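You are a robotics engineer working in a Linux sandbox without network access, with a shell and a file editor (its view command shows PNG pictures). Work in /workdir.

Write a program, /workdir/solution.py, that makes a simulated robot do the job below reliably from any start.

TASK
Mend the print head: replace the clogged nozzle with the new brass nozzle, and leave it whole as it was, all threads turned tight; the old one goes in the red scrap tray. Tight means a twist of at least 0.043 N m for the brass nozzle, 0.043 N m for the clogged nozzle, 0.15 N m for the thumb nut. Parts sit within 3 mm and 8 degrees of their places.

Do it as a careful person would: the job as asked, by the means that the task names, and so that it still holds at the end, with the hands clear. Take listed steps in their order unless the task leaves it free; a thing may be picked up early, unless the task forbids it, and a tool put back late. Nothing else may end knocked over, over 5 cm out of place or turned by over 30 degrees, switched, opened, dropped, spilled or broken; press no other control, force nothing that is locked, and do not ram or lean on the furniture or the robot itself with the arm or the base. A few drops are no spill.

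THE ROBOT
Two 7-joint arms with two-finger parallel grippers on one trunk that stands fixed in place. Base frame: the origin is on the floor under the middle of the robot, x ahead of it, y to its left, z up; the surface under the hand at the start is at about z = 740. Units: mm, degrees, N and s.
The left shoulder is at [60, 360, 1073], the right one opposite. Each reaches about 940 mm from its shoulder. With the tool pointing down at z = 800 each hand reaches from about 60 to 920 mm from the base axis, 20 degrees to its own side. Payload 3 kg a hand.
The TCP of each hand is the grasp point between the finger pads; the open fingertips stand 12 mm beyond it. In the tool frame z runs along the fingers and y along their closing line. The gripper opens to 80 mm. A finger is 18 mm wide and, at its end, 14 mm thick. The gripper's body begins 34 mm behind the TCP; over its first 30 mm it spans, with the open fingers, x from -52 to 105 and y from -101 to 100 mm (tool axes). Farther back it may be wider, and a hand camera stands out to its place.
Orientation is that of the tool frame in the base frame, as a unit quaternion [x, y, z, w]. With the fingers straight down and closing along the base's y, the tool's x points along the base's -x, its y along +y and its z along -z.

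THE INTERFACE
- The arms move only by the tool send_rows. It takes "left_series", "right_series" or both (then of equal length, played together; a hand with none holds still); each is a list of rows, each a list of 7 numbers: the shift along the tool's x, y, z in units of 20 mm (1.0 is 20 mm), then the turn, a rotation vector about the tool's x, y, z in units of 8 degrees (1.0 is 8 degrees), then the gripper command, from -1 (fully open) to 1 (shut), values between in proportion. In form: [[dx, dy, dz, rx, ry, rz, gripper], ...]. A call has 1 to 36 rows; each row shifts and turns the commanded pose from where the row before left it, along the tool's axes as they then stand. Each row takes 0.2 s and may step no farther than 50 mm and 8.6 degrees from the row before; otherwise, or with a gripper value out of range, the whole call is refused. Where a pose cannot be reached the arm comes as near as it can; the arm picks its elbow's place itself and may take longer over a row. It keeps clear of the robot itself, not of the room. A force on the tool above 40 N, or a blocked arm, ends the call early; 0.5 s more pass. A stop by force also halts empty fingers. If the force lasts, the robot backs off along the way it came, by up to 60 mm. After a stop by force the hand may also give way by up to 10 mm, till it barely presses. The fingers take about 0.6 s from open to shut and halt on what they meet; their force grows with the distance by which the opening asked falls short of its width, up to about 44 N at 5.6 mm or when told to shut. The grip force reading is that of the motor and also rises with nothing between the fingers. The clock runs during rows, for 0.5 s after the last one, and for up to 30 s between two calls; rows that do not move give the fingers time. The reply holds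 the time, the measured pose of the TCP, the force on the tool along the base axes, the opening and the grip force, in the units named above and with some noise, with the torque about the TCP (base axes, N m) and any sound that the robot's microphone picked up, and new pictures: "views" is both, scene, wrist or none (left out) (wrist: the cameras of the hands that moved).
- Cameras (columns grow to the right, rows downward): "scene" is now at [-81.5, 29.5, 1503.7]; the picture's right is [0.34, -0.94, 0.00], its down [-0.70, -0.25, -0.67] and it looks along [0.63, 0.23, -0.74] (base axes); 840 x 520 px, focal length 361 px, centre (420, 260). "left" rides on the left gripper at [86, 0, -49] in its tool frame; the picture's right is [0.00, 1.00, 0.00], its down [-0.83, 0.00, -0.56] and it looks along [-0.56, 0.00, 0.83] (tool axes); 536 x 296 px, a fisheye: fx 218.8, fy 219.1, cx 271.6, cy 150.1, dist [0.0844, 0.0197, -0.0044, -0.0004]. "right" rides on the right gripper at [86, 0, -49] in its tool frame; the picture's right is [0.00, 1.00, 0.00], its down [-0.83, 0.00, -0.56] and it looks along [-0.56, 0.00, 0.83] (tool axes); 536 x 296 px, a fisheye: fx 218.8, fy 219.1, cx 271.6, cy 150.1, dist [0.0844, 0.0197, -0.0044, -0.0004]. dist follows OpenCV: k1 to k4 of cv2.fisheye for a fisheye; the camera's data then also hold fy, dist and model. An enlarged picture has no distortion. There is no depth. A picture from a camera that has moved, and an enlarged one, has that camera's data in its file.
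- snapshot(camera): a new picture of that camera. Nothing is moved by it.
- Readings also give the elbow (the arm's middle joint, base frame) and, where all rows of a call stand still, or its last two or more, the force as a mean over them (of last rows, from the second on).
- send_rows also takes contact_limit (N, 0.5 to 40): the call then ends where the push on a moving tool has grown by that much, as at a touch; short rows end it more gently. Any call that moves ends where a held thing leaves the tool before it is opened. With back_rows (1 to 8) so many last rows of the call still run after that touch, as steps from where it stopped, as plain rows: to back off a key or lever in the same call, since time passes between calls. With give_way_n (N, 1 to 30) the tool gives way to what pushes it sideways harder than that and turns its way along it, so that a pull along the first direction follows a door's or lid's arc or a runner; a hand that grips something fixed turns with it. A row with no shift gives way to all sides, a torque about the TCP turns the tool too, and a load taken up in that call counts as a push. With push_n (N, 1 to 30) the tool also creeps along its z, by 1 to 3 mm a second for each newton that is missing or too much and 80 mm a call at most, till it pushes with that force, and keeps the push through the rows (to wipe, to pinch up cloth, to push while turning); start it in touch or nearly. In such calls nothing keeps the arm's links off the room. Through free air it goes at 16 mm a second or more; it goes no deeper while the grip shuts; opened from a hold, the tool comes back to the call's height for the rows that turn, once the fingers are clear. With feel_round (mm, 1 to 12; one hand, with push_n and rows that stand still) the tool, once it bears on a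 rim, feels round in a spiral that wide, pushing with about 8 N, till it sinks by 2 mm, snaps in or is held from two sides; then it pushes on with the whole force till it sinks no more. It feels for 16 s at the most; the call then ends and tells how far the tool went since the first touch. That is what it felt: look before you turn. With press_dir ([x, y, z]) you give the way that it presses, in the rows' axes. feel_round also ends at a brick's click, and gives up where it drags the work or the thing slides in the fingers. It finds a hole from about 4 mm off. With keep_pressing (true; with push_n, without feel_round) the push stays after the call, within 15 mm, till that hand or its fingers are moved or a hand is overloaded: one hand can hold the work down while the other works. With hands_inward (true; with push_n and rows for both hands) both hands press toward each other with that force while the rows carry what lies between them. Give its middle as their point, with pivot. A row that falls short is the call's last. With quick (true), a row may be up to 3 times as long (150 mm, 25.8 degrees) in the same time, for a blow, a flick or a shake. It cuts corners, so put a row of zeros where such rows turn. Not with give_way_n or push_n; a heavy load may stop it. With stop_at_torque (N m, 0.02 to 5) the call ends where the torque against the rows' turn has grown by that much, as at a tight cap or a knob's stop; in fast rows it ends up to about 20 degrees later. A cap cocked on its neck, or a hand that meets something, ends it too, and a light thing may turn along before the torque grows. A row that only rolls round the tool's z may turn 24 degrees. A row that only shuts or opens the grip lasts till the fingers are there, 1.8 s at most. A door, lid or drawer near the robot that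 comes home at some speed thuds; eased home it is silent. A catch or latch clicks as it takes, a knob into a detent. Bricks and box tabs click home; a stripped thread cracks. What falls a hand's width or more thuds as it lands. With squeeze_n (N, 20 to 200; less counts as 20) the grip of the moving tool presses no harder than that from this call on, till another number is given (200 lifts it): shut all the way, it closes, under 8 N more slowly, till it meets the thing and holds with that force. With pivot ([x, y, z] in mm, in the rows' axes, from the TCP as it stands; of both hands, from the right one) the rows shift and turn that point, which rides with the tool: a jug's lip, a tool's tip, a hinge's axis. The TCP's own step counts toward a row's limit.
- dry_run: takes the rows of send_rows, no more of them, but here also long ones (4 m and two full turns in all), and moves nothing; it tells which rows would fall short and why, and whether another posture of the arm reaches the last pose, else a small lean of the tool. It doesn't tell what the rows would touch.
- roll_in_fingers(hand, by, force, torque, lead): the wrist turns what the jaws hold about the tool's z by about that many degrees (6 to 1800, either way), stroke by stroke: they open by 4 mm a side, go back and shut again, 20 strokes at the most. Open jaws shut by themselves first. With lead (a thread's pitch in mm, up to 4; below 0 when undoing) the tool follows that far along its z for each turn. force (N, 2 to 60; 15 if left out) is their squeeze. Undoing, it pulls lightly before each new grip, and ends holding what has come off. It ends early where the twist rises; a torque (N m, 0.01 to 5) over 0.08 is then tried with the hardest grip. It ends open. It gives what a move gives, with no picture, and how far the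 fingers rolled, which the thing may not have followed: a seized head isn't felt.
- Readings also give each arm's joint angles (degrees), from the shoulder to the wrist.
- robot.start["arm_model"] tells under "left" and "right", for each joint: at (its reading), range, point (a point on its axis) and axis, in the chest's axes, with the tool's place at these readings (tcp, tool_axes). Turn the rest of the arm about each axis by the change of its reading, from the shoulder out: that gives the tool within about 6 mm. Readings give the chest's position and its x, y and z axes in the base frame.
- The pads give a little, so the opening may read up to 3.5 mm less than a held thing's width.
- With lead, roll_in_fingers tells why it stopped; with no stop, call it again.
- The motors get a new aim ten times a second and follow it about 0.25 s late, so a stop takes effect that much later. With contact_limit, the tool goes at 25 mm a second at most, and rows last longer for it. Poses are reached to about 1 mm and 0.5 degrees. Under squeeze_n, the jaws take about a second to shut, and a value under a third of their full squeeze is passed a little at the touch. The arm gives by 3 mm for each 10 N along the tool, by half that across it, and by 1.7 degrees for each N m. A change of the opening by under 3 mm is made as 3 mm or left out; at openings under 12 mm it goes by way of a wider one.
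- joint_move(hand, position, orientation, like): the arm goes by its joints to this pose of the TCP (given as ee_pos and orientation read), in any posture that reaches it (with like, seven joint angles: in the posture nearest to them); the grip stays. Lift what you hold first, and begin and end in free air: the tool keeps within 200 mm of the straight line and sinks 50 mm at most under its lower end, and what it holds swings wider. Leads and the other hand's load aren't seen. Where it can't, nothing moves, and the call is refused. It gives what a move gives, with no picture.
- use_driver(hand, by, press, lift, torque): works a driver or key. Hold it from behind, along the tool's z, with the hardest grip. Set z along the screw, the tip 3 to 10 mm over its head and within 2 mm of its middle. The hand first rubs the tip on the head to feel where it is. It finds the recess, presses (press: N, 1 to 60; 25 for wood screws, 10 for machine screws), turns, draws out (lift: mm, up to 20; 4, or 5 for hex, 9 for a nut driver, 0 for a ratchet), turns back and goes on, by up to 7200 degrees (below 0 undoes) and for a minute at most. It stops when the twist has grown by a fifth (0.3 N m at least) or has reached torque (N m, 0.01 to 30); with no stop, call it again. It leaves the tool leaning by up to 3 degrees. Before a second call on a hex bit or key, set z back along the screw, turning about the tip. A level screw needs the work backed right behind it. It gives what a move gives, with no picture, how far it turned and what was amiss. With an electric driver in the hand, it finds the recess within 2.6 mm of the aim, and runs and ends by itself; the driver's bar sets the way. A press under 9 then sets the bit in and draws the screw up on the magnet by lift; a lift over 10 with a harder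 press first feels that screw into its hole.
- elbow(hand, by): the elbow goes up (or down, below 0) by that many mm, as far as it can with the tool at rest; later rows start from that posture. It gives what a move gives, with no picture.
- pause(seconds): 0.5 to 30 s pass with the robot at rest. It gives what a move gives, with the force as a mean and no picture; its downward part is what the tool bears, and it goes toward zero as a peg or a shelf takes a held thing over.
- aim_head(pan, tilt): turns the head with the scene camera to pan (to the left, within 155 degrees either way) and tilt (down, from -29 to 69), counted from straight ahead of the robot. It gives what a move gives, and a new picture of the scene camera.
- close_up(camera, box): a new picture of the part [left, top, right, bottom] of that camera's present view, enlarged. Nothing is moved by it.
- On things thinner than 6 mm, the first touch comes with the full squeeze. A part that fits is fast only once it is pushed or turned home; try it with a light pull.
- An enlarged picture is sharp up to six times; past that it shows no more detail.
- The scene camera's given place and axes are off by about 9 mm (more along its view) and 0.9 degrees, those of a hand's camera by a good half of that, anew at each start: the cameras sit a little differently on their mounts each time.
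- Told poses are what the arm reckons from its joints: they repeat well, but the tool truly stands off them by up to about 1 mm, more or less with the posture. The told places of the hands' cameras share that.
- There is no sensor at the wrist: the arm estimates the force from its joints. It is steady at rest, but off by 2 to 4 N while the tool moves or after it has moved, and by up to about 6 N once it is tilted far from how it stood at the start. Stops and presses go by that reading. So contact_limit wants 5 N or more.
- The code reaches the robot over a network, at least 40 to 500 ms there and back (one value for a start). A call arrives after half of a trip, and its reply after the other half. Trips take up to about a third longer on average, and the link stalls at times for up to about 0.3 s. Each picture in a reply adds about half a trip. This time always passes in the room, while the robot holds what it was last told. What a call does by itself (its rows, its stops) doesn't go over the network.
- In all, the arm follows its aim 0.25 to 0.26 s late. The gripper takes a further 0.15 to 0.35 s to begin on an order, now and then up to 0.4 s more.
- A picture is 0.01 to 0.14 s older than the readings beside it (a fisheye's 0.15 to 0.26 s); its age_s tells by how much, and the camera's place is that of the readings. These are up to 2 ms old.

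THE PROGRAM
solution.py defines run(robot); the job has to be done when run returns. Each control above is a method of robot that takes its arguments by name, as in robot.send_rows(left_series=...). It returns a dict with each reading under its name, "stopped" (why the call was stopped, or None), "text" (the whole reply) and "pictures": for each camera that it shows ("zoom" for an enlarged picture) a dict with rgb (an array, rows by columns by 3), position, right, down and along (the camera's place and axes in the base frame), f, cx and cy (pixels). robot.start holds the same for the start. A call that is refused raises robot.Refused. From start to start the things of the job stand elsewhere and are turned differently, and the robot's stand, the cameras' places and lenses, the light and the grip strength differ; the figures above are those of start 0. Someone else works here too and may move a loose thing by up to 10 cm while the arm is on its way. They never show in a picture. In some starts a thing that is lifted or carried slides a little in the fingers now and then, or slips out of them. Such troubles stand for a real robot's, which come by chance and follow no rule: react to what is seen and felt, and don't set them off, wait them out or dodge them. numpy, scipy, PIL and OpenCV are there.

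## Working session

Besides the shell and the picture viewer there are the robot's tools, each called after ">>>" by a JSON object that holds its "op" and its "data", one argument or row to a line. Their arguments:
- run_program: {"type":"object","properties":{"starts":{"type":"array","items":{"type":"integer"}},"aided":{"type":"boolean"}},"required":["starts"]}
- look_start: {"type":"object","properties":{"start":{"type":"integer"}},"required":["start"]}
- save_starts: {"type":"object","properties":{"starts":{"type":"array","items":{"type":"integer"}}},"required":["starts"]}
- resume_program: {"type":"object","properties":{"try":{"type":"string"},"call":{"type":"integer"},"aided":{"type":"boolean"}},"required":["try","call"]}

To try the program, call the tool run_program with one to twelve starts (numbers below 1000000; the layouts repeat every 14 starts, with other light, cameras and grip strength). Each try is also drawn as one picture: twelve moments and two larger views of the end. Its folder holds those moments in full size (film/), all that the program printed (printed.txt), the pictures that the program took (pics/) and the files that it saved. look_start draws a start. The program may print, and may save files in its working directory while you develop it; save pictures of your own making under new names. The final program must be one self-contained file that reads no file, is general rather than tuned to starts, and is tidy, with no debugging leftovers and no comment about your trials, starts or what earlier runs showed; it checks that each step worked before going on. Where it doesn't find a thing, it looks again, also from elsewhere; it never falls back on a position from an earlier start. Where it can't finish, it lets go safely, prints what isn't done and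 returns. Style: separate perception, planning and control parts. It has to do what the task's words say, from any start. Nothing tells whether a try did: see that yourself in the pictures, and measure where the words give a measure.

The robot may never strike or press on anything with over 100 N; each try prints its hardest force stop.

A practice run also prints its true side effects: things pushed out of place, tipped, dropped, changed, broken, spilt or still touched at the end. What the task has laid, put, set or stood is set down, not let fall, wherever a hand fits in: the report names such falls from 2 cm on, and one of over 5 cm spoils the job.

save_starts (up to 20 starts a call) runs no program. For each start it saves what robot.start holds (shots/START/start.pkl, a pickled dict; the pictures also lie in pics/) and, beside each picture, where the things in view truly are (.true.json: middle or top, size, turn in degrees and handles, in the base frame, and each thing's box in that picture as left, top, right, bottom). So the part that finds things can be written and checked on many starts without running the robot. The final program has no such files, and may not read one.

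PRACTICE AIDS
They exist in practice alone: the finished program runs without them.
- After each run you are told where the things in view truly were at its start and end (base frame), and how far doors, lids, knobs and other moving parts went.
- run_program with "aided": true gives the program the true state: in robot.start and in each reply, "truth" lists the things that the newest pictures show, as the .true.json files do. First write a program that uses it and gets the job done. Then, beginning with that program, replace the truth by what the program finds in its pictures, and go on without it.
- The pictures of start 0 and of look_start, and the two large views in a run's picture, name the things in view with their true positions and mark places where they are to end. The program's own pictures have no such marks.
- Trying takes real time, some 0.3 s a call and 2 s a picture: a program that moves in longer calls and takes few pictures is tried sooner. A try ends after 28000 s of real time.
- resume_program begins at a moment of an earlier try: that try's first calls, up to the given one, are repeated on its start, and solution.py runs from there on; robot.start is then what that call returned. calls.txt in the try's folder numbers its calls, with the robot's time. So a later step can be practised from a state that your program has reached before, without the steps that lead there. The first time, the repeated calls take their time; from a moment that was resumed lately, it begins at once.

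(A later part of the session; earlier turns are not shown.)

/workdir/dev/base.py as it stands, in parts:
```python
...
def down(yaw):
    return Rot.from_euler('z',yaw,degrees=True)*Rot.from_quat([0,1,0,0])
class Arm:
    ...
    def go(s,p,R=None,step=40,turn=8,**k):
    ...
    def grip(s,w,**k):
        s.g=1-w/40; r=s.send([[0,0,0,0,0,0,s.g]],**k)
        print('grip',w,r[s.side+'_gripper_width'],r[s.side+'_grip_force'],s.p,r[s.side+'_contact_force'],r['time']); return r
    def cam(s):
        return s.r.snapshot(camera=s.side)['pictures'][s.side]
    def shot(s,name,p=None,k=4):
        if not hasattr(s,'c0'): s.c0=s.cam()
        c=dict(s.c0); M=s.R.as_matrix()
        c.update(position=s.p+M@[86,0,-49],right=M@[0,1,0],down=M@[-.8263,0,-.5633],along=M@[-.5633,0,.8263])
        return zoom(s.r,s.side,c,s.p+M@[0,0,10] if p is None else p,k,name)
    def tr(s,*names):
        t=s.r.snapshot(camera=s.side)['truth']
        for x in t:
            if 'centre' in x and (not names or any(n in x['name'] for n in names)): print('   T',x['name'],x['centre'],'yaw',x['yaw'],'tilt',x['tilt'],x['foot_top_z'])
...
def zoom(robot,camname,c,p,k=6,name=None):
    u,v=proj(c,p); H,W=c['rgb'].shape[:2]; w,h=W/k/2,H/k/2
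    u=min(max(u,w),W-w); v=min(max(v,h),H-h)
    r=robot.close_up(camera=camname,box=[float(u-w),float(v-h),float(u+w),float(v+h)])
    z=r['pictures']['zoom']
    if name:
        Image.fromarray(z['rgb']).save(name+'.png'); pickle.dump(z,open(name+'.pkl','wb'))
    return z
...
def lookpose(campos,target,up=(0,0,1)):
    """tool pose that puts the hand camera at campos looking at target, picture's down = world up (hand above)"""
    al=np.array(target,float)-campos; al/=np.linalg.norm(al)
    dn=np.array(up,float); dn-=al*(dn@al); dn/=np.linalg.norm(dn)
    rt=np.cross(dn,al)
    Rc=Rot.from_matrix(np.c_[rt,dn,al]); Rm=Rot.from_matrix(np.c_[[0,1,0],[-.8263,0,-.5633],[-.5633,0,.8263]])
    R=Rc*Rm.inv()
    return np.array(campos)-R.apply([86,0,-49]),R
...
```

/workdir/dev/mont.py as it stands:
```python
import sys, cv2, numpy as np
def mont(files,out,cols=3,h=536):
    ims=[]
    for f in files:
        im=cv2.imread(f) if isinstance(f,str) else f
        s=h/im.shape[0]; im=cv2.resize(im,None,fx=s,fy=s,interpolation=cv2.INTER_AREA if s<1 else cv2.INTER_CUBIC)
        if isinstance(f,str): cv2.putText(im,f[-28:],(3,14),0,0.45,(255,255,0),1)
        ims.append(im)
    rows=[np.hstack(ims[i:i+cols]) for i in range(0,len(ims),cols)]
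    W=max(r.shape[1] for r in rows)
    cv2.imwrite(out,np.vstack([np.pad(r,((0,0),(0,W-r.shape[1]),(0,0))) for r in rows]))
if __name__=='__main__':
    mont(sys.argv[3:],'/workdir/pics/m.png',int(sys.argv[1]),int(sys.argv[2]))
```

>>> {"op": "resume_program", "data": {
  "try": "006_start6",
  "call": 123,
  "aided": true
}}

```text
start 6: the program ran to its end; ended at 433 s after 12 calls; force stops 0; side effects: ph clogged is still touched; picture: runs/007_start6/film.png
truly, at the start (base frame, mm): fan duct middle [680.0, 3.0, 846.0], turned -90.0 degrees; brass nozzle middle [614.0, -118.0, 746.0], turned -22.0 degrees; silicone sock middle [680.0, 0.0, 840.0], turned -90.0 degrees; thumb nut middle [680.0, 48.0, 852.0], turned -90.0 degrees; red scrap tray top [638.0, 150.0, 744.0], turned 29.0 degrees; red scrap tray middle [638.0, 150.0, 751.0], turned 29.0 degrees
truly, at the end (base frame, mm): fan duct middle [540.0, -127.0, 748.0], turned -90.0 degrees; brass nozzle middle [614.0, -118.0, 746.0], turned -22.0 degrees; silicone sock middle [559.0, 59.0, 752.0], turned -103.0 degrees; thumb nut middle [560.0, -21.0, 748.0], turned 167.0 degrees; clogged nozzle middle [680.0, 0.0, 877.0], turned -41.0 degrees; red scrap tray top [638.0, 150.0, 744.0], turned 29.0 degrees; red scrap tray middle [638.0, 150.0, 751.0], turned 29.0 degrees; leaflet middle [1028.0, -26.0, 873.0], turned -108.0 degrees
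go [680.   0. 855.] -> [679.3   0.1 854.8] err [-0.7  0.1 -0.2] [ 0.34  0.11 -0.11] F [1.1, -0.5, 1.8] w 23.8 j7 34.7 t 321.3 None
roll {'by': -1800, 'force': 20, 'lead': -0.8}
   | time: 387.0 | ee_pos: [680.2, 0.2, 858.0] | orientation: [0.86, 0.51, -0.001, 0.004] | contact_force: [1.5, 0.5, -0.3] | wrist_torque: [-0.11, 0.23, 0.0] | gripper_width: 20.9 | grip_force: 0.1 | fingers rolled: -960.0 | strokes: 6
   T clogged nozzle [680.0, 0.0, 840.0] yaw 137.0 tilt 0 [822.0, 859.0]
roll {'by': -1800, 'force': 20, 'lead': -0.8}
   | time: 430.2 | ee_pos: [679.7, 0.9, 864.4] | orientation: [0.855, 0.518, 0.002, 0.008] | contact_force: [0.6, -0.5, -1.3] | wrist_torque: [0.05, 0.03, -0.08] | gripper_width: 11.9 | grip_force: 18.6 | fingers rolled: -540.0 | strokes: 4 | stopped: it has come off its thread and is still held
   T clogged nozzle [680.0, 0.0, 847.0] yaw -41.0 tilt 0 [828.0, 865.0]
'it has come off its thread and is still held'
go [679.7   0.9 894.4] -> [679.8   1.  894.5] err [0.1 0.1 0.1] [0. 0. 0.] F [1.8, 0.3, -0.8] w 11.9 j7 -192.9 t 432.5 None
   T clogged nozzle [680.0, 0.0, 877.0] yaw -41.0 tilt 0 [858.0, 895.0]
```

```bash
cd /workdir/runs/007_start6; tail -3 calls.txt; python3 ../../dev/mont.py 4 450 noz1.png noz2.png noz3.png
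```

```text
133 432.5 s send_rows
134 432.5 s close_up
135 432.8 s snapshot
```

View /workdir/pics/m.png

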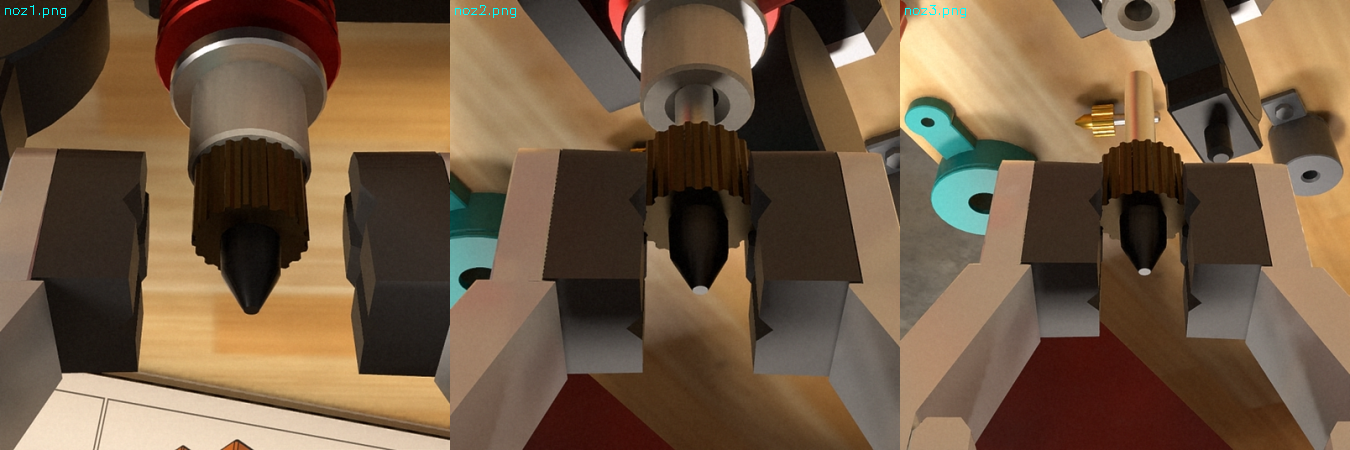

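```bash
cd /workdir; cat > dev/e6.py <<'EOF'
def run(robot):
    a=Arm(robot,'right'); b=Arm(robot,'left')
    a.go([560,-100,1000],down(0))
    p,R=lookpose(np.array([560,260,1050.]),[560,-100,1050],up=(0,0,1))
    print(p,R.as_matrix())
    b.go([560,300,1080],down(-90)); b.go(p,R)
    c=b.cam(); zoom(robot,'left',c,[560,-100,1080],2.5,'hand_side'); pickle.dump(a.last,open('a_side.pkl','wb'))
    zoom(robot,'left',c,[560,-100,1030],5,'hand_side5')
    a.go([560,-100,1000],down(90))
    zoom(robot,'left',c,[560,-100,1080],2.5,'hand_back'); pickle.dump(a.last,open('a_back.pkl','wb'))
    a.grip(20)
    zoom(robot,'left',c,[560,-100,1030],5,'hand_back5')
    a.grip(80)
    b.go([500,400,1080],down(0))
    a.go([780,12,930],down(90)); a.shot('n9',[780,12,746],2.5); a.shot('n9w',[730,50,780],1.6)
    a.go([730,50,930],down(0)); a.shot('h9',[730,50,790],2)
    for yaw,lean in [(0,0),(90,45),(90,55),(90,65),(-90,20),(-90,28),(-90,36)]:
        # hand sits toward -y of the TCP
        R=Rot.from_euler('x',lean,degrees=True)*down(-yaw)
        print('== yaw',yaw,'lean',lean,R.as_matrix().round(2).tolist())
        a.go([570,-100,900],R) if abs(yaw)<1 else None
        if yaw==-90 and lean==20:
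            a.go([570,-100,900],down(-90)); a.go([570,-100,900],down(0)); a.go([570,-100,900],down(90))
        a.go([570,-100,820],R); a.grip(24)
        a.go([570,-100,740],R,step=3,contact_limit=6)
        a.go([570,-100,850],R)
EOF
cat dev/base.py dev/e6.py > solution.py
```

```text
(no output)
```

>>> {"op": "run_program", "data": {
  "starts": [9],
  "aided": true
}}

```text
start 9: the program ran to its end; ended at 103 s after 52 calls; force stops 0; side effects: none; picture: runs/008_start9/film.png
truly, at the start (base frame, mm): fan duct middle [730.0, 53.0, 846.0], turned -90.0 degrees; brass nozzle middle [780.0, 12.0, 746.0], turned -47.0 degrees; thumb nut middle [730.0, 98.0, 852.0], turned -90.0 degrees; red scrap tray top [695.0, 276.0, 744.0], turned -83.0 degrees; red scrap tray middle [695.0, 276.0, 751.0], turned -83.0 degrees
truly, at the end (base frame, mm): fan duct middle [730.0, 53.0, 846.0], turned -90.0 degrees; brass nozzle middle [780.0, 12.0, 746.0], turned -47.0 degrees; silicone sock middle [730.0, 50.0, 840.0], turned -90.0 degrees; thumb nut middle [730.0, 98.0, 852.0], turned -90.0 degrees; clogged nozzle middle [730.0, 50.0, 839.0], turned -90.0 degrees; red scrap tray top [695.0, 276.0, 744.0], turned -83.0 degrees; red scrap tray middle [695.0, 276.0, 751.0], turned -83.0 degrees
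ipper_width: 24.3 | grip_force: 0.1 | stopped in row 24 (right hand): the force on the tool changed by as much as was asked; the commanded pose now lies on the row's line, as far along as the tool got
go [ 570. -100.  850.] -> [ 570.  -100.5  849.7] err [ 0.  -0.5 -0.3] [ 0.01 -0.03  0.08] F [-0.9, 1.8, -0.7] w 24.3 j7 -78.0 t 83.9 None
== yaw -90 lean 28 [[-0.0, -1.0, 0.0], [-0.88, 0.0, 0.47], [-0.47, 0.0, -0.88]]
go [ 570. -100.  820.] -> [ 570.  -100.3  819.9] err [ 0.  -0.3 -0.1] [-0.24 -0.07  0.06] F [-0.3, 2.3, -0.2] w 24.3 j7 -87.7 t 85.2 None
grip 24 24.3 0.0 [ 569.9 -100.1  820.1] [-0.4, 2.2, 0.0] 86.0
go [ 570. -100.  740.] -> [ 569.9 -100.4  754.3] err [-0.1 -0.4 14.3] [-0.31  0.01  0.08] F [-2.8, 0.3, -0.4] w 24.3 j7 -89.1 t 91.6 stopped in row 24 (right hand): the force on the tool changed by as much as was asked; the commanded pose now lies on the row's line, as far along as the tool got
   | time: 91.6 | ee_pos: [569.9, -100.4, 754.3] | orientation: [-0.686, 0.686, 0.173, 0.169] | contact_force: [-2.8, 0.3, -0.4] | wrist_torque: [-0.03, -0.31, -0.08] | gripper_width: 24.3 | grip_force: 0.1 | stopped in row 24 (right hand): the force on the tool changed by as much as was asked; the commanded pose now lies on the row's line, as far along as the tool got
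go [ 570. -100.  850.] -> [ 569.9 -100.7  850.1] err [-0.1 -0.7  0.1] [0.24 0.16 0.28] F [0.3, 0.4, 0.0] w 24.3 j7 -85.9 t 92.8 None
== yaw -90 lean 36 [[-0.0, -1.0, 0.0], [-0.81, 0.0, 0.59], [-0.59, 0.0, -0.81]]
go [ 570. -100.  820.] -> [569.7 -98.9 819.9] err [-0.3  1.1 -0.1] [ 0.41  0.   -0.05] F [-1.1, 0.6, -0.3] w 24.3 j7 -94.9 t 94.4 None
grip 24 24.3 0.0 [ 570.1 -100.   820.1] [-1.1, 2.4, -0.4] 96.1
go [ 570. -100.  740.] -> [570.4 -99.9 755.7] err [ 0.4  0.1 15.7] [ 0.41  0.   -0.05] F [-2.2, 1.5, 1.4] w 24.3 j7 -97.2 t 101.5 stopped in row 24 (right hand): the force on the tool changed by as much as was asked; the commanded pose now lies on the row's line, as far along as the tool got
   | time: 101.5 | ee_pos: [570.4, -99.9, 755.7] | orientation: [-0.672, 0.673, 0.216, 0.221] | contact_force: [-2.2, 1.5, 1.4] | wrist_torque: [-0.35, -0.17, -0.13] | gripper_width: 24.3 | grip_force: 0.0 | stopped in row 24 (right hand): the force on the tool changed by as much as was asked; the commanded pose now lies on the row's line, as far along as the tool got
go [ 570. -100.  850.] -> [ 570.1 -100.   849.6] err [ 0.1  0.  -0.4] [-0.03  0.08  0.44] F [0.4, 0.9, -0.1] w 24.3 j7 -92.1 t 102.8 None
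```

```bash
cd /workdir/runs/008_start9; grep -E '^==|740\.\] ->' printed.txt | cut -c1-170;  python3 ../../dev/mont.py 4 480 hand_side.png hand_side5.png hand_back.png hand_back5.png n9.png n9w.png h9.png
```

```text
== yaw 0 lean 0 [[-1.0, 0.0, 0.0], [0.0, 1.0, 0.0], [0.0, 0.0, -1.0]]
go [ 570. -100.  740.] -> [ 564.6 -102.8  752. ] err [-5.4 -2.8 12. ] [0.11 0.11 0.  ] F [-0.3, 0.4, 2.3] w 24.3 j7 27.0 t 37.4 stopped in row 25 (right hand): the force 
== yaw 90 lean 45 [[-0.0, 1.0, 0.0], [0.71, 0.0, 0.71], [0.71, 0.0, -0.71]]
go [ 570. -100.  740.] -> [ 570.2 -100.4  754.5] err [ 0.2 -0.4 14.5] [ 0.05  0.15 -0.33] F [-1.6, 0.4, 2.2] w 24.3 j7 35.4 t 48.4 stopped in row 24 (right hand): the for
== yaw 90 lean 55 [[-0.0, 1.0, 0.0], [0.57, -0.0, 0.82], [0.82, 0.0, -0.57]]
go [ 570. -100.  740.] -> [568.7 -99.4 756.2] err [-1.3  0.6 16.2] [-0.18 -0.17  0.18] F [-2.6, 0.9, 1.3] w 24.3 j7 28.2 t 57.2 stopped in row 23 (right hand): the force 
== yaw 90 lean 65 [[-0.0, 1.0, -0.0], [0.42, 0.0, 0.91], [0.91, 0.0, -0.42]]
go [ 570. -100.  740.] -> [570.6 -99.5 767.7] err [ 0.6  0.5 27.7] [-0.29  0.11  0.01] F [-2.6, 0.2, 2.0] w 24.3 j7 23.6 t 64.9 stopped in row 19 (right hand): the force 
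== yaw -90 lean 20 [[-0.0, -1.0, -0.0], [-0.94, 0.0, 0.34], [-0.34, 0.0, -0.94]]
go [ 570. -100.  740.] -> [570.1 -98.7 753.9] err [ 0.1  1.3 13.9] [-0.08 -0.04 -0.48] F [-1.4, 0.4, 0.6] w 24.3 j7 -79.3 t 82.6 stopped in row 24 (right hand): the force
== yaw -90 lean 28 [[-0.0, -1.0, 0.0], [-0.88, 0.0, 0.47], [-0.47, 0.0, -0.88]]
go [ 570. -100.  740.] -> [ 569.9 -100.4  754.3] err [-0.1 -0.4 14.3] [-0.31  0.01  0.08] F [-2.8, 0.3, -0.4] w 24.3 j7 -89.1 t 91.6 stopped in row 24 (right hand): the f
== yaw -90 lean 36 [[-0.0, -1.0, 0.0], [-0.81, 0.0, 0.59], [-0.59, 0.0, -0.81]]
go [ 570. -100.  740.] -> [570.4 -99.9 755.7] err [ 0.4  0.1 15.7] [ 0.41  0.   -0.05] F [-2.2, 1.5, 1.4] w 24.3 j7 -97.2 t 101.5 stopped in row 24 (right hand): the forc
```

View /workdir/pics/m.png

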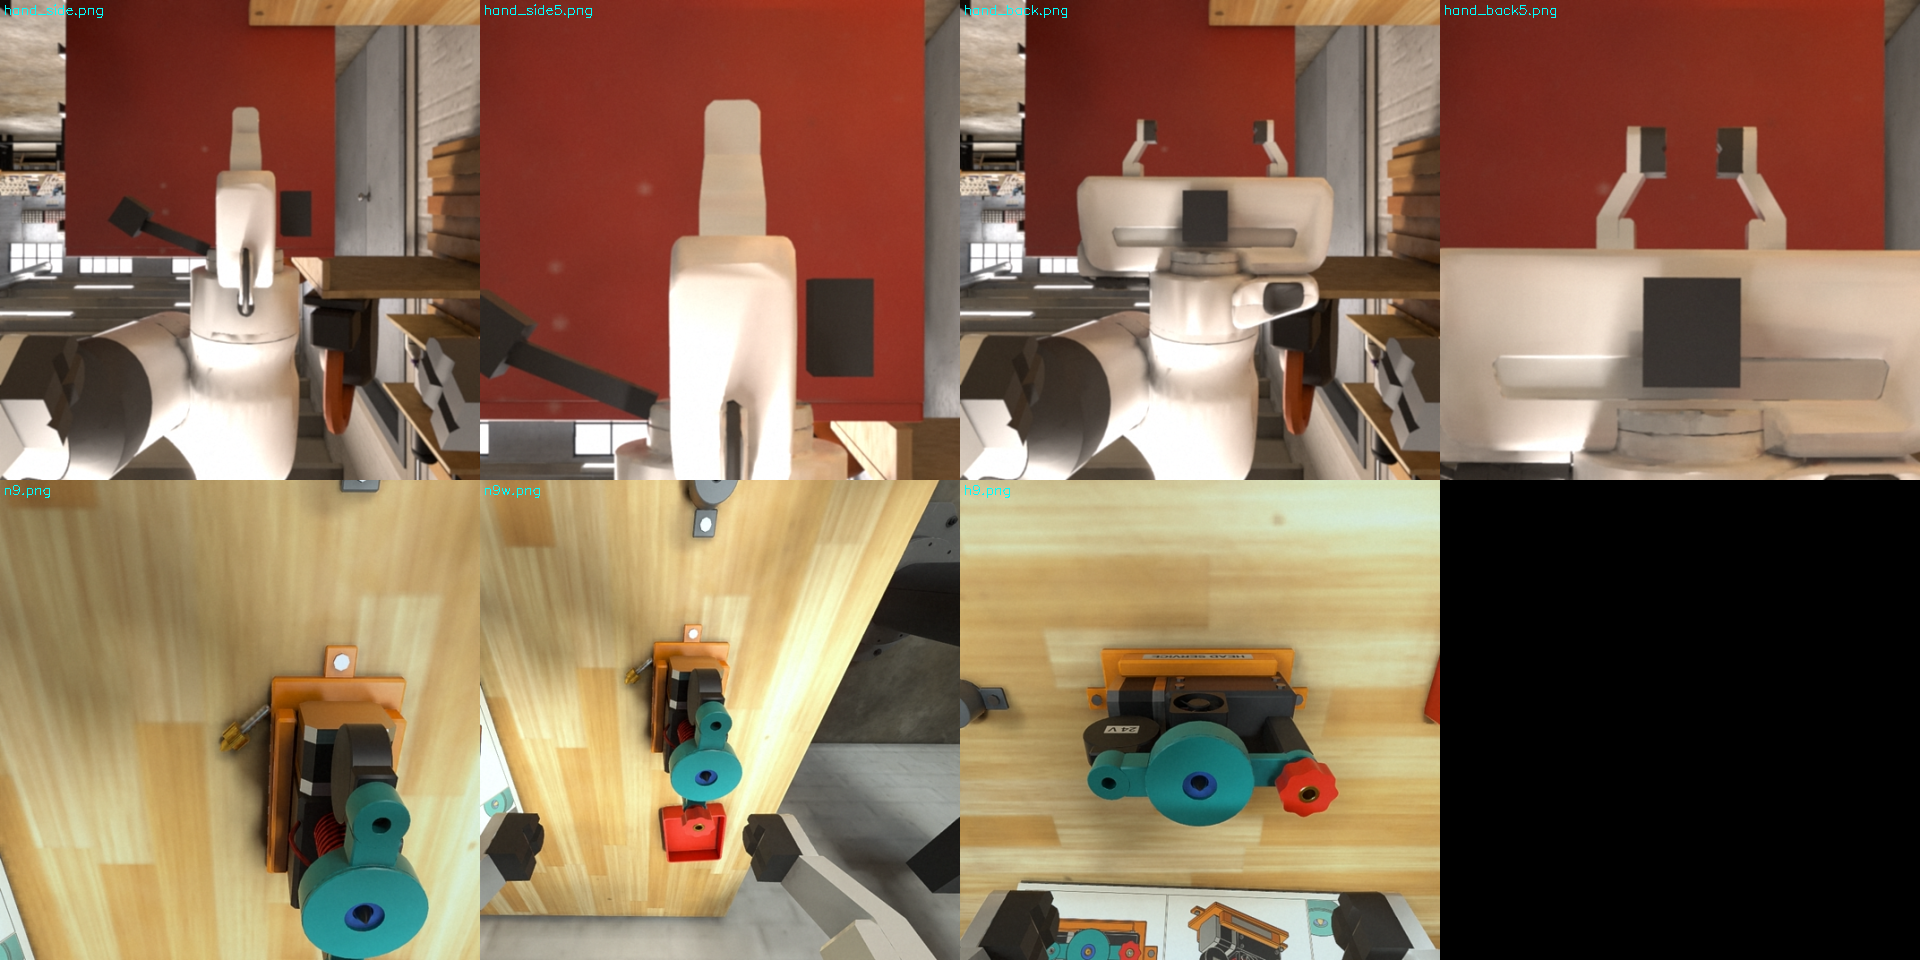

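```bash
cd /workdir; cat > dev/kin0.py <<'EOF'
class Kin:
    def __init__(s,start,side):
        m=start['arm_model'][side]; C=np.array(start['chest axes']).T; o=np.array(start['chest position'])
        s.at=np.array(m['at']); s.lo,s.hi=np.array(m['range']).T
        s.pt=np.array(m['point'])@C.T+o; s.ax=np.array(m['axis'])@C.T; s.ax/=np.linalg.norm(s.ax,axis=1)[:,None]
        s.tcp=C@m['tcp']+o; s.R0=Rot.from_matrix(C@np.array(m['tool_axes']).T).as_matrix()
    def fk(s,q):
        Rs=Rot.from_rotvec(s.ax*np.radians(q-s.at)[:,None]).as_matrix()
        R=np.eye(3); t=np.zeros(3); P=np.empty((7,3)); A=np.empty((7,3))
        for i in range(7):
            P[i]=R@s.pt[i]+t; A[i]=R@s.ax[i]
            R=R@Rs[i]; t=P[i]-R@s.pt[i]
        return R@s.tcp+t,R@s.R0,P,A
    def ik(s,p,R,q,rest=None,iters=60,margin=4):
        q=np.array(q,float)
        for it in range(iters):
            p0,R0,P,A=s.fk(q)
            e=np.r_[p-p0,200*Rot.from_matrix(R@R0.T).as_rotvec()]
            J=np.vstack([np.cross(A,p0-P).T,200*A.T])
            Ji=J.T@np.linalg.inv(J@J.T+100*np.eye(6))
            dq=np.degrees(Ji@e)
            if rest is not None and it<iters-15:
                dq+=(np.eye(7)-np.linalg.pinv(J)@J)@((rest-q)*[0.1,0,0.3,0,0.1,0,0.02])
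            elif np.linalg.norm(e)<0.3: break
            dq*=min(1,15/np.abs(dq).max())
            q=np.clip(q+dq,s.lo+margin,s.hi-margin)
        return q,np.linalg.norm(e)
def leaned(tipdir,lean):
    """tool x toward azimuth tipdir, hand leaning toward it by lean"""
    return down(tipdir+180)*Rot.from_euler('y',lean,degrees=True)
EOF
cat > dev/t1.py <<'EOF'
exec(open('dev/base.py').read()); exec(open('dev/kin0.py').read())
st=pickle.load(open('shots/6/start.pkl','rb'))
print(leaned(158,15).as_matrix())
for side in ('left','right'):
  k=Kin(st,side)
  for H in ([680,0],[780,50],[730,-50],[552,410]):
    for lean in (65,75,90):
      for az in (160,180,200):
        R=leaned(az+180,-lean).as_matrix()
        best=None
        for j7 in (-150,):
          for j5 in (0,):
            q,e=k.ik(np.r_[H,850.],R,[20,30,0,90,j5,100,j7],rest=np.array([0,0,0,0,0,0,-45]))
            if e<1: best=q
        if best is not None: print(side,H,lean,az,best.round(0),'wrist',k.fk(best)[2][4].round(0))
        else: print(side,H,lean,az,'-',q.round(0))
EOF
python3 dev/t1.py
```

```text
[[-0.9   0.37 -0.24]
 [ 0.36  0.93  0.1 ]
 [ 0.26 -0.   -0.97]]
left [680, 0] 65 160 - [  23.   76.   11.   30.    1.  129. -166.]
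left [680, 0] 65 180 - [  13.   80.   27.   30.    3.  123. -143.]
left [680, 0] 65 200 - [   7.   83.   37.   30.    7.  114. -128.]
left [680, 0] 75 160 - [  21.   78.   14.   30.    1.  136. -162.]
left [680, 0] 75 180 - [  10.   83.   33.   30.    4.  129. -138.]
left [680, 0] 75 200 - [   3.   87.   44.   30.    8.  118. -123.]
left [680, 0] 90 160 - [  18.   82.   21.   30.    2.  146. -153.]
left [680, 0] 90 180 - [   5.   89.   43.   30.    5.  136. -127.]
left [680, 0] 90 200 - [  -1.   90.   54.   30.    9.  123. -116.]
left [780, 50] 65 160 - [  21.   75.    5.   30.   -0.  126. -174.]
left [780, 50] 65 180 - [  10.   78.   22.   30.    3.  122. -149.]
left [780, 50] 65 200 - [   2.   82.   34.   30.    5.  113. -131.]
left [780, 50] 75 160 - [  20.   76.    6.   30.   -0.  133. -171.]
left [780, 50] 75 180 - [   7.   80.   26.   30.    3.  128. -145.]
left [780, 50] 75 200 - [  -1.   85.   40.   30.    6.  118. -127.]
left [780, 50] 90 160 - [  17.   78.   10.   30.    0.  143. -165.]
left [780, 50] 90 180 - [   2.   84.   34.   30.    4.  136. -135.]
left [780, 50] 90 200 - [  -6.   90.   49.   30.    7.  124. -118.]
left [730, -50] 65 160 - [  24.   76.   12.   30.    1.  125. -163.]
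left [730, -50] 65 180 - [  14.   79.   28.   30.    3.  119. -141.]
left [730, -50] 65 200 - [   8.   83.   38.   30.    6.  109. -125.]
left [730, -50] 75 160 - [  22.   77.   15.   30.    1.  132. -159.]
left [730, -50] 75 180 - [  11.   82.   33.   30.    4.  124. -136.]
left [730, -50] 75 200 - [   5.   87.   44.   30.    7.  113. -121.]
left [730, -50] 90 160 - [  18.   80.   22.   30.    2.  141. -150.]
left [730, -50] 90 180 - [   6.   87.   42.   30.    5.  131. -126.]
left [730, -50] 90 200 - [   1.   90.   54.   30.    9.  118. -114.]
left [552, 410] 65 160 [   1.   49.    1.   85.  -18.  110. -193.] wrist [ 687.  339. 1015.]
left [552, 410] 65 180 [  -5.   52.    2.   79.   -5.  114. -182.] wrist [ 702.  406. 1017.]
left [552, 410] 65 200 [ -12.   51.    2.   81.    9.  113. -171.] wrist [ 689.  474. 1016.]
left [552, 410] 75 160 [   2.   57.    2.   75.  -20.  122. -194.] wrist [712. 329. 986.]
left [552, 410] 75 180 [  -5.   61.    2.   67.   -6.  127. -183.] wrist [729. 406. 989.]
left [552, 410] 75 200 [ -13.   59.    3.   69.   10.  125. -170.] wrist [713. 486. 987.]
left [552, 410] 90 160 [   3.   70.    1.   58.  -25.  139. -199.] wrist [737. 313. 933.]
left [552, 410] 90 180 [  -5.   78.    3.   42.   -8.  150. -184.] wrist [759. 403. 938.]
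left [552, 410] 90 200 [ -14.   75.    4.   48.   13.  146. -165.] wrist [739. 502. 935.]
right [680, 0] 65 160 - [   7.   83.   37.   30.    7.  114. -128.]
right [680, 0] 65 180 - [  13.   80.   27.   30.    3.  123. -143.]
right [680, 0] 65 200 - [  23.   76.   11.   30.    1.  129. -166.]
right [680, 0] 75 160 - [   3.   87.   44.   30.    8.  118. -123.]
right [680, 0] 75 180 - [  10.   83.   33.   30.    4.  129. -138.]
right [680, 0] 75 200 - [  22.   78.   14.   30.    1.  136. -162.]
right [680, 0] 90 160 - [  -1.   90.   54.   30.    9.  123. -116.]
right [680, 0] 90 180 - [   5.   89.   43.   30.    5.  136. -127.]
right [680, 0] 90 200 - [  18.   82.   21.   30.    2.  146. -153.]
right [780, 50] 65 160 - [   7.   83.   37.   30.    6.  107. -126.]
right [780, 50] 65 180 - [  13.   78.   26.   30.    3.  117. -142.]
right [780, 50] 65 200 - [  23.   75.   11.   30.    1.  123. -164.]
right [780, 50] 75 160 - [   4.   86.   43.   30.    7.  111. -122.]
right [780, 50] 75 180 - [  10.   81.   30.   30.    4.  123. -138.]
right [780, 50] 75 200 - [  21.   76.   13.   30.    1.  130. -161.]
right [780, 50] 90 160 - [  -0.   90.   51.   30.    8.  117. -115.]
right [780, 50] 90 180 - [   6.   85.   38.   30.    5.  130. -129.]
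right [780, 50] 90 200 - [  18.   79.   19.   30.    2.  139. -153.]
right [730, -50] 65 160 - [   3.   82.   35.   30.    6.  115. -131.]
right [730, -50] 65 180 - [  10.   79.   23.   30.    3.  124. -148.]
right [730, -50] 65 200 - [  21.   76.    6.   30.    0.  128. -172.]
right [730, -50] 75 160 - [  -1.   86.   42.   30.    6.  120. -126.]
right [730, -50] 75 180 - [   7.   81.   28.   30.    3.  130. -143.]
right [730, -50] 75 200 - [  20.   77.    8.   30.    0.  135. -170.]
right [730, -50] 90 160 - [  -5.   90.   52.   30.    8.  125. -118.]
right [730, -50] 90 180 - [   2.   86.   37.   30.    5.  138. -133.]
right [730, -50] 90 200 - [  18.   80.   12.   30.    1.  146. -164.]
right [552, 410] 65 160 - [  32.   87.   47.   30.    7.   84. -109.]
right [552, 410] 65 180 - [  34.   84.   40.   30.    5.   98. -119.]
right [552, 410] 65 200 - [  38.   80.   31.   30.    3.  109. -133.]
right [552, 410] 75 160 - [  30.   90.   53.   30.    8.   87. -108.]
right [552, 410] 75 180 - [  31.   87.   46.   30.    6.  101. -116.]
right [552, 410] 75 200 - [  35.   82.   36.   30.    4.  114. -128.]
right [552, 410] 90 160 - [  27.   91.   62.   30.   11.   90. -107.]
right [552, 410] 90 180 - [  27.   90.   55.   30.    8.  106. -110.]
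right [552, 410] 90 200 - [  30.   87.   45.   30.    5.  121. -119.]
```

```bash
cd /workdir; sed -i "s/leaned(az+180,-lean)/leaned(az,-lean)/; s/(160,180,200)/(-25,0,25)/; s/for side in ('left','right')/for side in ('left',)/" dev/t1.py; python3 dev/t1.py
```

```text
[[-0.9   0.37 -0.24]
 [ 0.36  0.93  0.1 ]
 [ 0.26 -0.   -0.97]]
left [680, 0] 65 -25 - [  26.   76.    6.   30.   -0.  130. -172.]
left [680, 0] 65 0 - [  13.   80.   27.   30.    3.  123. -143.]
left [680, 0] 65 25 - [   6.   84.   38.   30.    9.  111. -125.]
left [680, 0] 75 -25 - [  25.   77.    8.   30.    0.  137. -170.]
left [680, 0] 75 0 - [  10.   83.   33.   30.    4.  129. -138.]
left [680, 0] 75 25 - [   3.   88.   45.   30.    9.  115. -121.]
left [680, 0] 90 -25 - [  22.   80.   13.   30.    0.  147. -163.]
left [680, 0] 90 0 - [   5.   89.   43.   30.    5.  136. -127.]
left [680, 0] 90 25 - [  -1.   91.   55.   30.   11.  119. -115.]
left [780, 50] 65 -25 - [  24.   75.    0.   30.   -1.  126. -180.]
left [780, 50] 65 0 - [  10.   78.   22.   30.    3.  122. -149.]
left [780, 50] 65 25 - [   1.   83.   37.   30.    6.  111. -127.]
left [780, 50] 75 -25 - [  23.   76.    1.   30.   -1.  133. -178.]
left [780, 50] 75 0 - [   7.   80.   26.   30.    3.  128. -145.]
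left [780, 50] 75 25 - [  -3.   86.   43.   30.    7.  115. -123.]
left [780, 50] 90 -25 - [  22.   78.    3.   30.   -1.  144. -175.]
left [780, 50] 90 0 - [   2.   84.   34.   30.    4.  136. -135.]
left [780, 50] 90 25 - [  -7.   90.   52.   30.    8.  120. -116.]
left [730, -50] 65 -25 - [  27.   75.    8.   30.    0.  126. -169.]
left [730, -50] 65 0 - [  14.   79.   28.   30.    3.  119. -141.]
left [730, -50] 65 25 - [   7.   84.   40.   30.    7.  106. -122.]
left [730, -50] 75 -25 - [  25.   77.   10.   30.    0.  133. -166.]
left [730, -50] 75 0 - [  11.   82.   33.   30.    4.  124. -136.]
left [730, -50] 75 25 - [   4.   88.   46.   30.    8.  110. -119.]
left [730, -50] 90 -25 - [  22.   79.   15.   30.    1.  143. -158.]
left [730, -50] 90 0 - [   6.   87.   42.   30.    5.  131. -126.]
left [730, -50] 90 25 - [   0.   91.   56.   30.   10.  114. -113.]
left [552, 410] 65 -25 [   2.   48.    1.   87.  -21.  108. -195.] wrist [ 680.  325. 1014.]
left [552, 410] 65 0 [  -5.   52.    2.   79.   -5.  114. -182.] wrist [ 702.  406. 1017.]
left [552, 410] 65 25 [ -13.   50.    2.   82.   12.  111. -168.] wrist [ 682.  490. 1016.]
left [552, 410] 75 -25 [   3.   55.    1.   78.  -24.  119. -197.] wrist [703. 312. 985.]
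left [552, 410] 75 0 [  -5.   61.    2.   67.   -6.  127. -183.] wrist [729. 406. 989.]
left [552, 410] 75 25 [ -14.   58.    3.   71.   13.  124. -167.] wrist [705. 503. 986.]
left [552, 410] 90 -25 [   5.   67.    1.   63.  -29.  136. -201.] wrist [726. 294. 932.]
left [552, 410] 90 0 [  -5.   78.    3.   42.   -8.  150. -184.] wrist [759. 403. 938.]
left [552, 410] 90 25 [ -16.   73.    4.   53.   17.  143. -162.] wrist [728. 522. 934.]
```

```bash
cd /workdir; sed -i "s/leaned(az,-lean)/leaned(az,lean)/" dev/t1.py; python3 dev/t1.py
```

```text
[[-0.9   0.37 -0.24]
 [ 0.36  0.93  0.1 ]
 [ 0.26 -0.   -0.97]]
left [680, 0] 65 -25 - [  44.   52.  -14.  114.    6.  -29. -170.]
left [680, 0] 65 0 [  33.   39.    1.  104. -125.   39.  -33.] wrist [ 524.   48. 1004.]
left [680, 0] 65 25 [ 43.  44.  -4.  97. -91.  53. -44.] wrist [509. -13. 995.]
left [680, 0] 75 -25 - [  59.   61.  -30.  115.   10.  -29. -155.]
left [680, 0] 75 0 [  36.   41.    0.  106. -132.   50.  -25.] wrist [501.  37. 981.]
left [680, 0] 75 25 [ 45.  47.  -4.  97. -97.  62. -37.] wrist [493. -29. 971.]
left [680, 0] 90 -25 - [  86.   95.  -66.  108.   32.  -29. -109.]
left [680, 0] 90 0 [  42.   45.   -4.  108. -136.   68.  -16.] wrist [473.  25. 935.]
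left [680, 0] 90 25 [  50.   52.   -7.   95. -104.   75.  -31.] wrist [473. -47. 926.]
left [780, 50] 65 -25 - [  25.   59.   -3.   95.   -5.  -29. -174.]
left [780, 50] 65 0 [  64.   73.  -45.   93.   36.  -22. -155.] wrist [559.  87. 865.]
left [780, 50] 65 25 [ 38.  53. -10.  83. -89.  43. -50.] wrist [603.  42. 988.]
left [780, 50] 75 -25 - [  27.   63.   -6.   94.   -3.  -29. -173.]
left [780, 50] 75 0 - [  63.   80.  -43.   85.   52.  -29. -166.]
left [780, 50] 75 25 [ 40.  55. -11.  83. -98.  52. -42.] wrist [589.  26. 967.]
left [780, 50] 90 -25 - [  53.   81.  -41.   94.   15.  -29. -143.]
left [780, 50] 90 0 [  36.   53.   -9.   93. -143.   57.  -14.] wrist [573.  72. 935.]
left [780, 50] 90 25 [  44.   60.  -13.   81. -106.   65.  -33.] wrist [572.   6. 924.]
left [730, -50] 65 -25 - [  44.   60.  -13.   94.   10.  -29. -173.]
left [730, -50] 65 0 [  39.   50.   -5.   87. -114.   32.  -42.] wrist [570.   9. 997.]
left [730, -50] 65 25 [ 46.  55.  -9.  78. -80.  51. -54.] wrist [550. -55. 984.]
left [730, -50] 75 -25 - [  51.   67.  -23.   93.   12.  -29. -164.]
left [730, -50] 75 0 [  41.   50.   -5.   89. -124.   43.  -31.] wrist [550.  -4. 976.]
left [730, -50] 75 25 [ 49.  58. -10.  77. -88.  58. -47.] wrist [536. -70. 962.]
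left [730, -50] 90 -25 - [  72.   95.  -58.   87.   34.  -29. -132.]
left [730, -50] 90 0 [  46.   54.   -9.   90. -131.   59.  -21.] wrist [523. -18. 932.]
left [730, -50] 90 25 [ 53.  64. -13.  74. -96.  70. -40.] wrist [519. -87. 918.]
left [552, 410] 65 -25 - [ -67.   49.   35.  151.  -45.  -29. -205.]
left [552, 410] 65 0 - [  -6.   13.   -1.  152. -160.   50.    3.]
left [552, 410] 65 25 [   0.   14.   -0.  149. -150.   50.   -9.] wrist [ 409.  359. 1016.]
left [552, 410] 75 -25 - [ -70.   57.   34.  150.  -52.  -29. -205.]
left [552, 410] 75 0 - [  13.   17.  -19.  156. -160.   68.    6.]
left [552, 410] 75 25 [   5.   18.   -2.  151. -150.   65.   -5.] wrist [388. 342. 988.]
left [552, 410] 90 -25 - [ -79.   75.   37.  145.  -64.  -29. -205.]
left [552, 410] 90 0 - [  60.   48.  -50.  154. -160.   88.   35.]
left [552, 410] 90 25 [  15.   27.   -7.  152. -146.   87.    2.] wrist [365. 320. 938.]
```

```bash
cd /workdir; cat >> dev/kin0.py <<'EOF'
def solve(k,p,R,near=None,j7=None):
    best=None
    for j5 in (0,-90,90):
        for s7 in ((-150,-45,60) if j7 is None else (j7,)):
            q,e=k.ik(np.array(p,float),R.as_matrix(),[20,35,0,95,j5,55,s7],rest=np.array([0,0,0,0,0,0,-45]))
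            if e<1:
                mid=(k.lo+k.hi)/2; c=(((q-mid)/(k.hi-k.lo)*2)**6).sum()+(q[2]/60)**2
                if best is None or c<best[0]: best=(c,q)
    return None if best is None else best[1]
def jm(a,p,R,j7=None):
    k=Kin(pickle.loads(START6),a.side) if 'arm_model' not in a.r.start else Kin(a.r.start,a.side)
    q=solve(k,p,R,j7=j7); t0=a.last['time']
    r=a.r.joint_move(hand=a.side,position=[float(v) for v in p],orientation=[float(v) for v in R.as_quat()],like=[float(v) for v in q]); a.last=r
    a.cp=np.array(p,float); a.cR=R
    print('jm',a.cp,'->',a.p,np.degrees((R.inv()*a.R).as_rotvec()),'q',q.round(0),r[a.side+'_joint angles'],'dt',round(r['time']-t0,1),r['stopped'],'w',r[a.side+'_gripper_width'])
    return r
EOF
python3 - <<'EOF'
import pickle
st=pickle.load(open('/workdir/shots/6/start.pkl','rb'))
open('/workdir/dev/st6.py','w').write('START6=%r\n'%pickle.dumps({k:st[k] for k in ('arm_model','chest axes','chest position')}))
EOF
cat > dev/e7.py <<'EOF'
def run(robot):
    print('arm_model' in robot.start)
    a=Arm(robot,'right')
    a.go(a.p+[0,0,30])
    jm(a,[680,0,930],down(0)); a.shot('bore',[680,0,840],5)
    R=leaned(40,45)
    jm(a,[630,145,850],R)
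    a.go([630,145,785]); a.shot('tray0',k=2)
    a.go([630,145,755],step=2,contact_limit=5); a.tr('clog')
    a.grip(24); a.shot('tray1',k=3); a.tr('clog')
    a.go([630,145,900]); a.tr('clog','tray')
    R=leaned(158,-10)
    jm(a,[608,-116,850],R); a.shot('pick0',[614,-118,746],4)
    tip=np.array([np.cos(np.radians(158)),np.sin(np.radians(158)),0])
    P=np.array([614,-118,746.5])+tip*6.5-R.apply([0,0,6.5])
    a.go(P+[0,0,15]); a.go(P-[0,0,5],step=1,contact_limit=5); a.go(a.p+[0,0,0.7]); a.shot('pick1',k=5)
    a.grip(0,squeeze_n=200); a.shot('pick2',k=5); a.tr('brass')
    held=a.R.inv().apply(np.array([614,-118,746.5])-a.p); print(held)
    a.go(a.p+[0,0,150]); a.shot('pick3',k=5); a.tr('brass')
    R=leaned(-10,80)
    jm(a,[620,0,920],R); a.tr('brass')
    P=np.array([680,0,840+18.5])-R.apply(held)
    a.go(P+[0,0,15]); a.go(P+[0,0,3]); a.shot('ins0',k=4); a.tr('brass')
    a.go(P-[0,0,22],step=2,contact_limit=5); a.shot('ins1',k=4); a.tr('brass')
    a.grip(26); a.shot('ins2',k=4); a.tr('brass')
    a.go(a.p-R.apply([0,0,30])+[0,0,5]); a.go(a.p+[0,0,60]); a.tr('brass')
    jm(a,[680,0,920],down(0)); a.shot('ins3',[680,0,845],5); a.tr('brass')
EOF
cat dev/base.py dev/kin0.py dev/st6.py dev/e7.py > solution.py
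```

```text
(no output)
```

>>> {"op": "resume_program", "data": {
  "try": "007_start6",
  "call": 135,
  "aided": true
}}

```text
start 6: the program crashed; ended at 442 s after 6 calls; force stops 0; side effects: ph clogged is still touched; picture: runs/009_start6/film.png
truly, at the start (base frame, mm): fan duct middle [680.0, 3.0, 846.0], turned -90.0 degrees; brass nozzle middle [614.0, -118.0, 746.0], turned -22.0 degrees; silicone sock middle [680.0, 0.0, 840.0], turned -90.0 degrees; thumb nut middle [680.0, 48.0, 852.0], turned -90.0 degrees; red scrap tray top [638.0, 150.0, 744.0], turned 29.0 degrees; red scrap tray middle [638.0, 150.0, 751.0], turned 29.0 degrees
truly, at the end (base frame, mm): fan duct middle [540.0, -127.0, 748.0], turned -90.0 degrees; brass nozzle middle [614.0, -118.0, 746.0], turned -22.0 degrees; silicone sock middle [559.0, 59.0, 752.0], turned -103.0 degrees; thumb nut middle [560.0, -21.0, 748.0], turned 167.0 degrees; clogged nozzle middle [680.0, 0.0, 912.0], turned 76.0 degrees; red scrap tray top [638.0, 150.0, 744.0], turned 29.0 degrees; red scrap tray middle [638.0, 150.0, 751.0], turned 29.0 degrees; leaflet middle [1028.0, -26.0, 873.0], turned -108.0 degrees
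True
go [679.8   1.1 924.4] -> [679.4   0.8 924.2] err [-0.4 -0.3 -0.2] [-0.04 -0.16 -0.  ] F [0.7, -1.1, 1.1] w 11.9 j7 -193.6 t 434.9 None
jm [680.   0. 930.] -> [679.9   0.1 930.1] [ 0.11  0.23 -0.11] q [27. 38.  4. 84. -3. 58. 32.] [28.0, 38.2, 2.8, 83.7, -2.0, 58.3, 31.1] dt 6.1 None w 11.9
Traceback (most recent call last):
  File "solution.py", line 146, in run
    jm(a,[630,145,850],R)
    ~~^^^^^^^^^^^^^^^^^^^
  File "solution.py", line 135, in jm
    r=a.r.joint_move(hand=a.side,position=[float(v) for v in p],orientation=[float(v) for v in R.as_quat()],like=[float(v) for v in q]); a.last=r
Refused: it found no way there; nothing moved
```

```bash
cd /workdir/runs/009_start6; grep -v '^   |' printed.txt | cut -c1-210 | head -32; tail -2 calls.txt;  python3 ../../dev/mont.py 4 450 bore.png tray?.png pick?.png ins?.png
```

```text
True
go [679.8   1.1 924.4] -> [679.4   0.8 924.2] err [-0.4 -0.3 -0.2] [-0.04 -0.16 -0.  ] F [0.7, -1.1, 1.1] w 11.9 j7 -193.6 t 434.9 None
jm [680.   0. 930.] -> [679.9   0.1 930.1] [ 0.11  0.23 -0.11] q [27. 38.  4. 84. -3. 58. 32.] [28.0, 38.2, 2.8, 83.7, -2.0, 58.3, 31.1] dt 6.1 None w 11.9
Traceback (most recent call last):
  File "solution.py", line 146, in run
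    jm(a,[630,145,850],R)
    ~~^^^^^^^^^^^^^^^^^^^
  File "solution.py", line 135, in jm
    r=a.r.joint_move(hand=a.side,position=[float(v) for v in p],orientation=[float(v) for v in R.as_quat()],like=[float(v) for v in q]); a.last=r
Refused: it found no way there; nothing moved
139 441.1 s snapshot
140 441.2 s close_up[ WARN:0@0.019] global loadsave.cpp:275 findDecoder imread_('tray?.png'): can't open/read file: check file path/integrity
Traceback (most recent call last):
  File "/workdir/runs/009_start6/../../dev/mont.py", line 13, in <module>
    mont(sys.argv[3:],'/workdir/pics/m.png',int(sys.argv[1]),int(sys.argv[2]))
    ~~~~^^^^^^^^^^^^^^^^^^^^^^^^^^^^^^^^^^^^^^^^^^^^^^^^^^^^^^^^^^^^^^^^^^^^^^
  File "/workdir/runs/009_start6/../../dev/mont.py", line 6, in mont
    s=h/im.shape[0]; im=cv2.resize(im,None,fx=s,fy=s,interpolation=cv2.INTER_AREA if s<1 else cv2.INTER_CUBIC)
        ^^^^^^^^
AttributeError: 'NoneType' object has no attribute 'shape'
```

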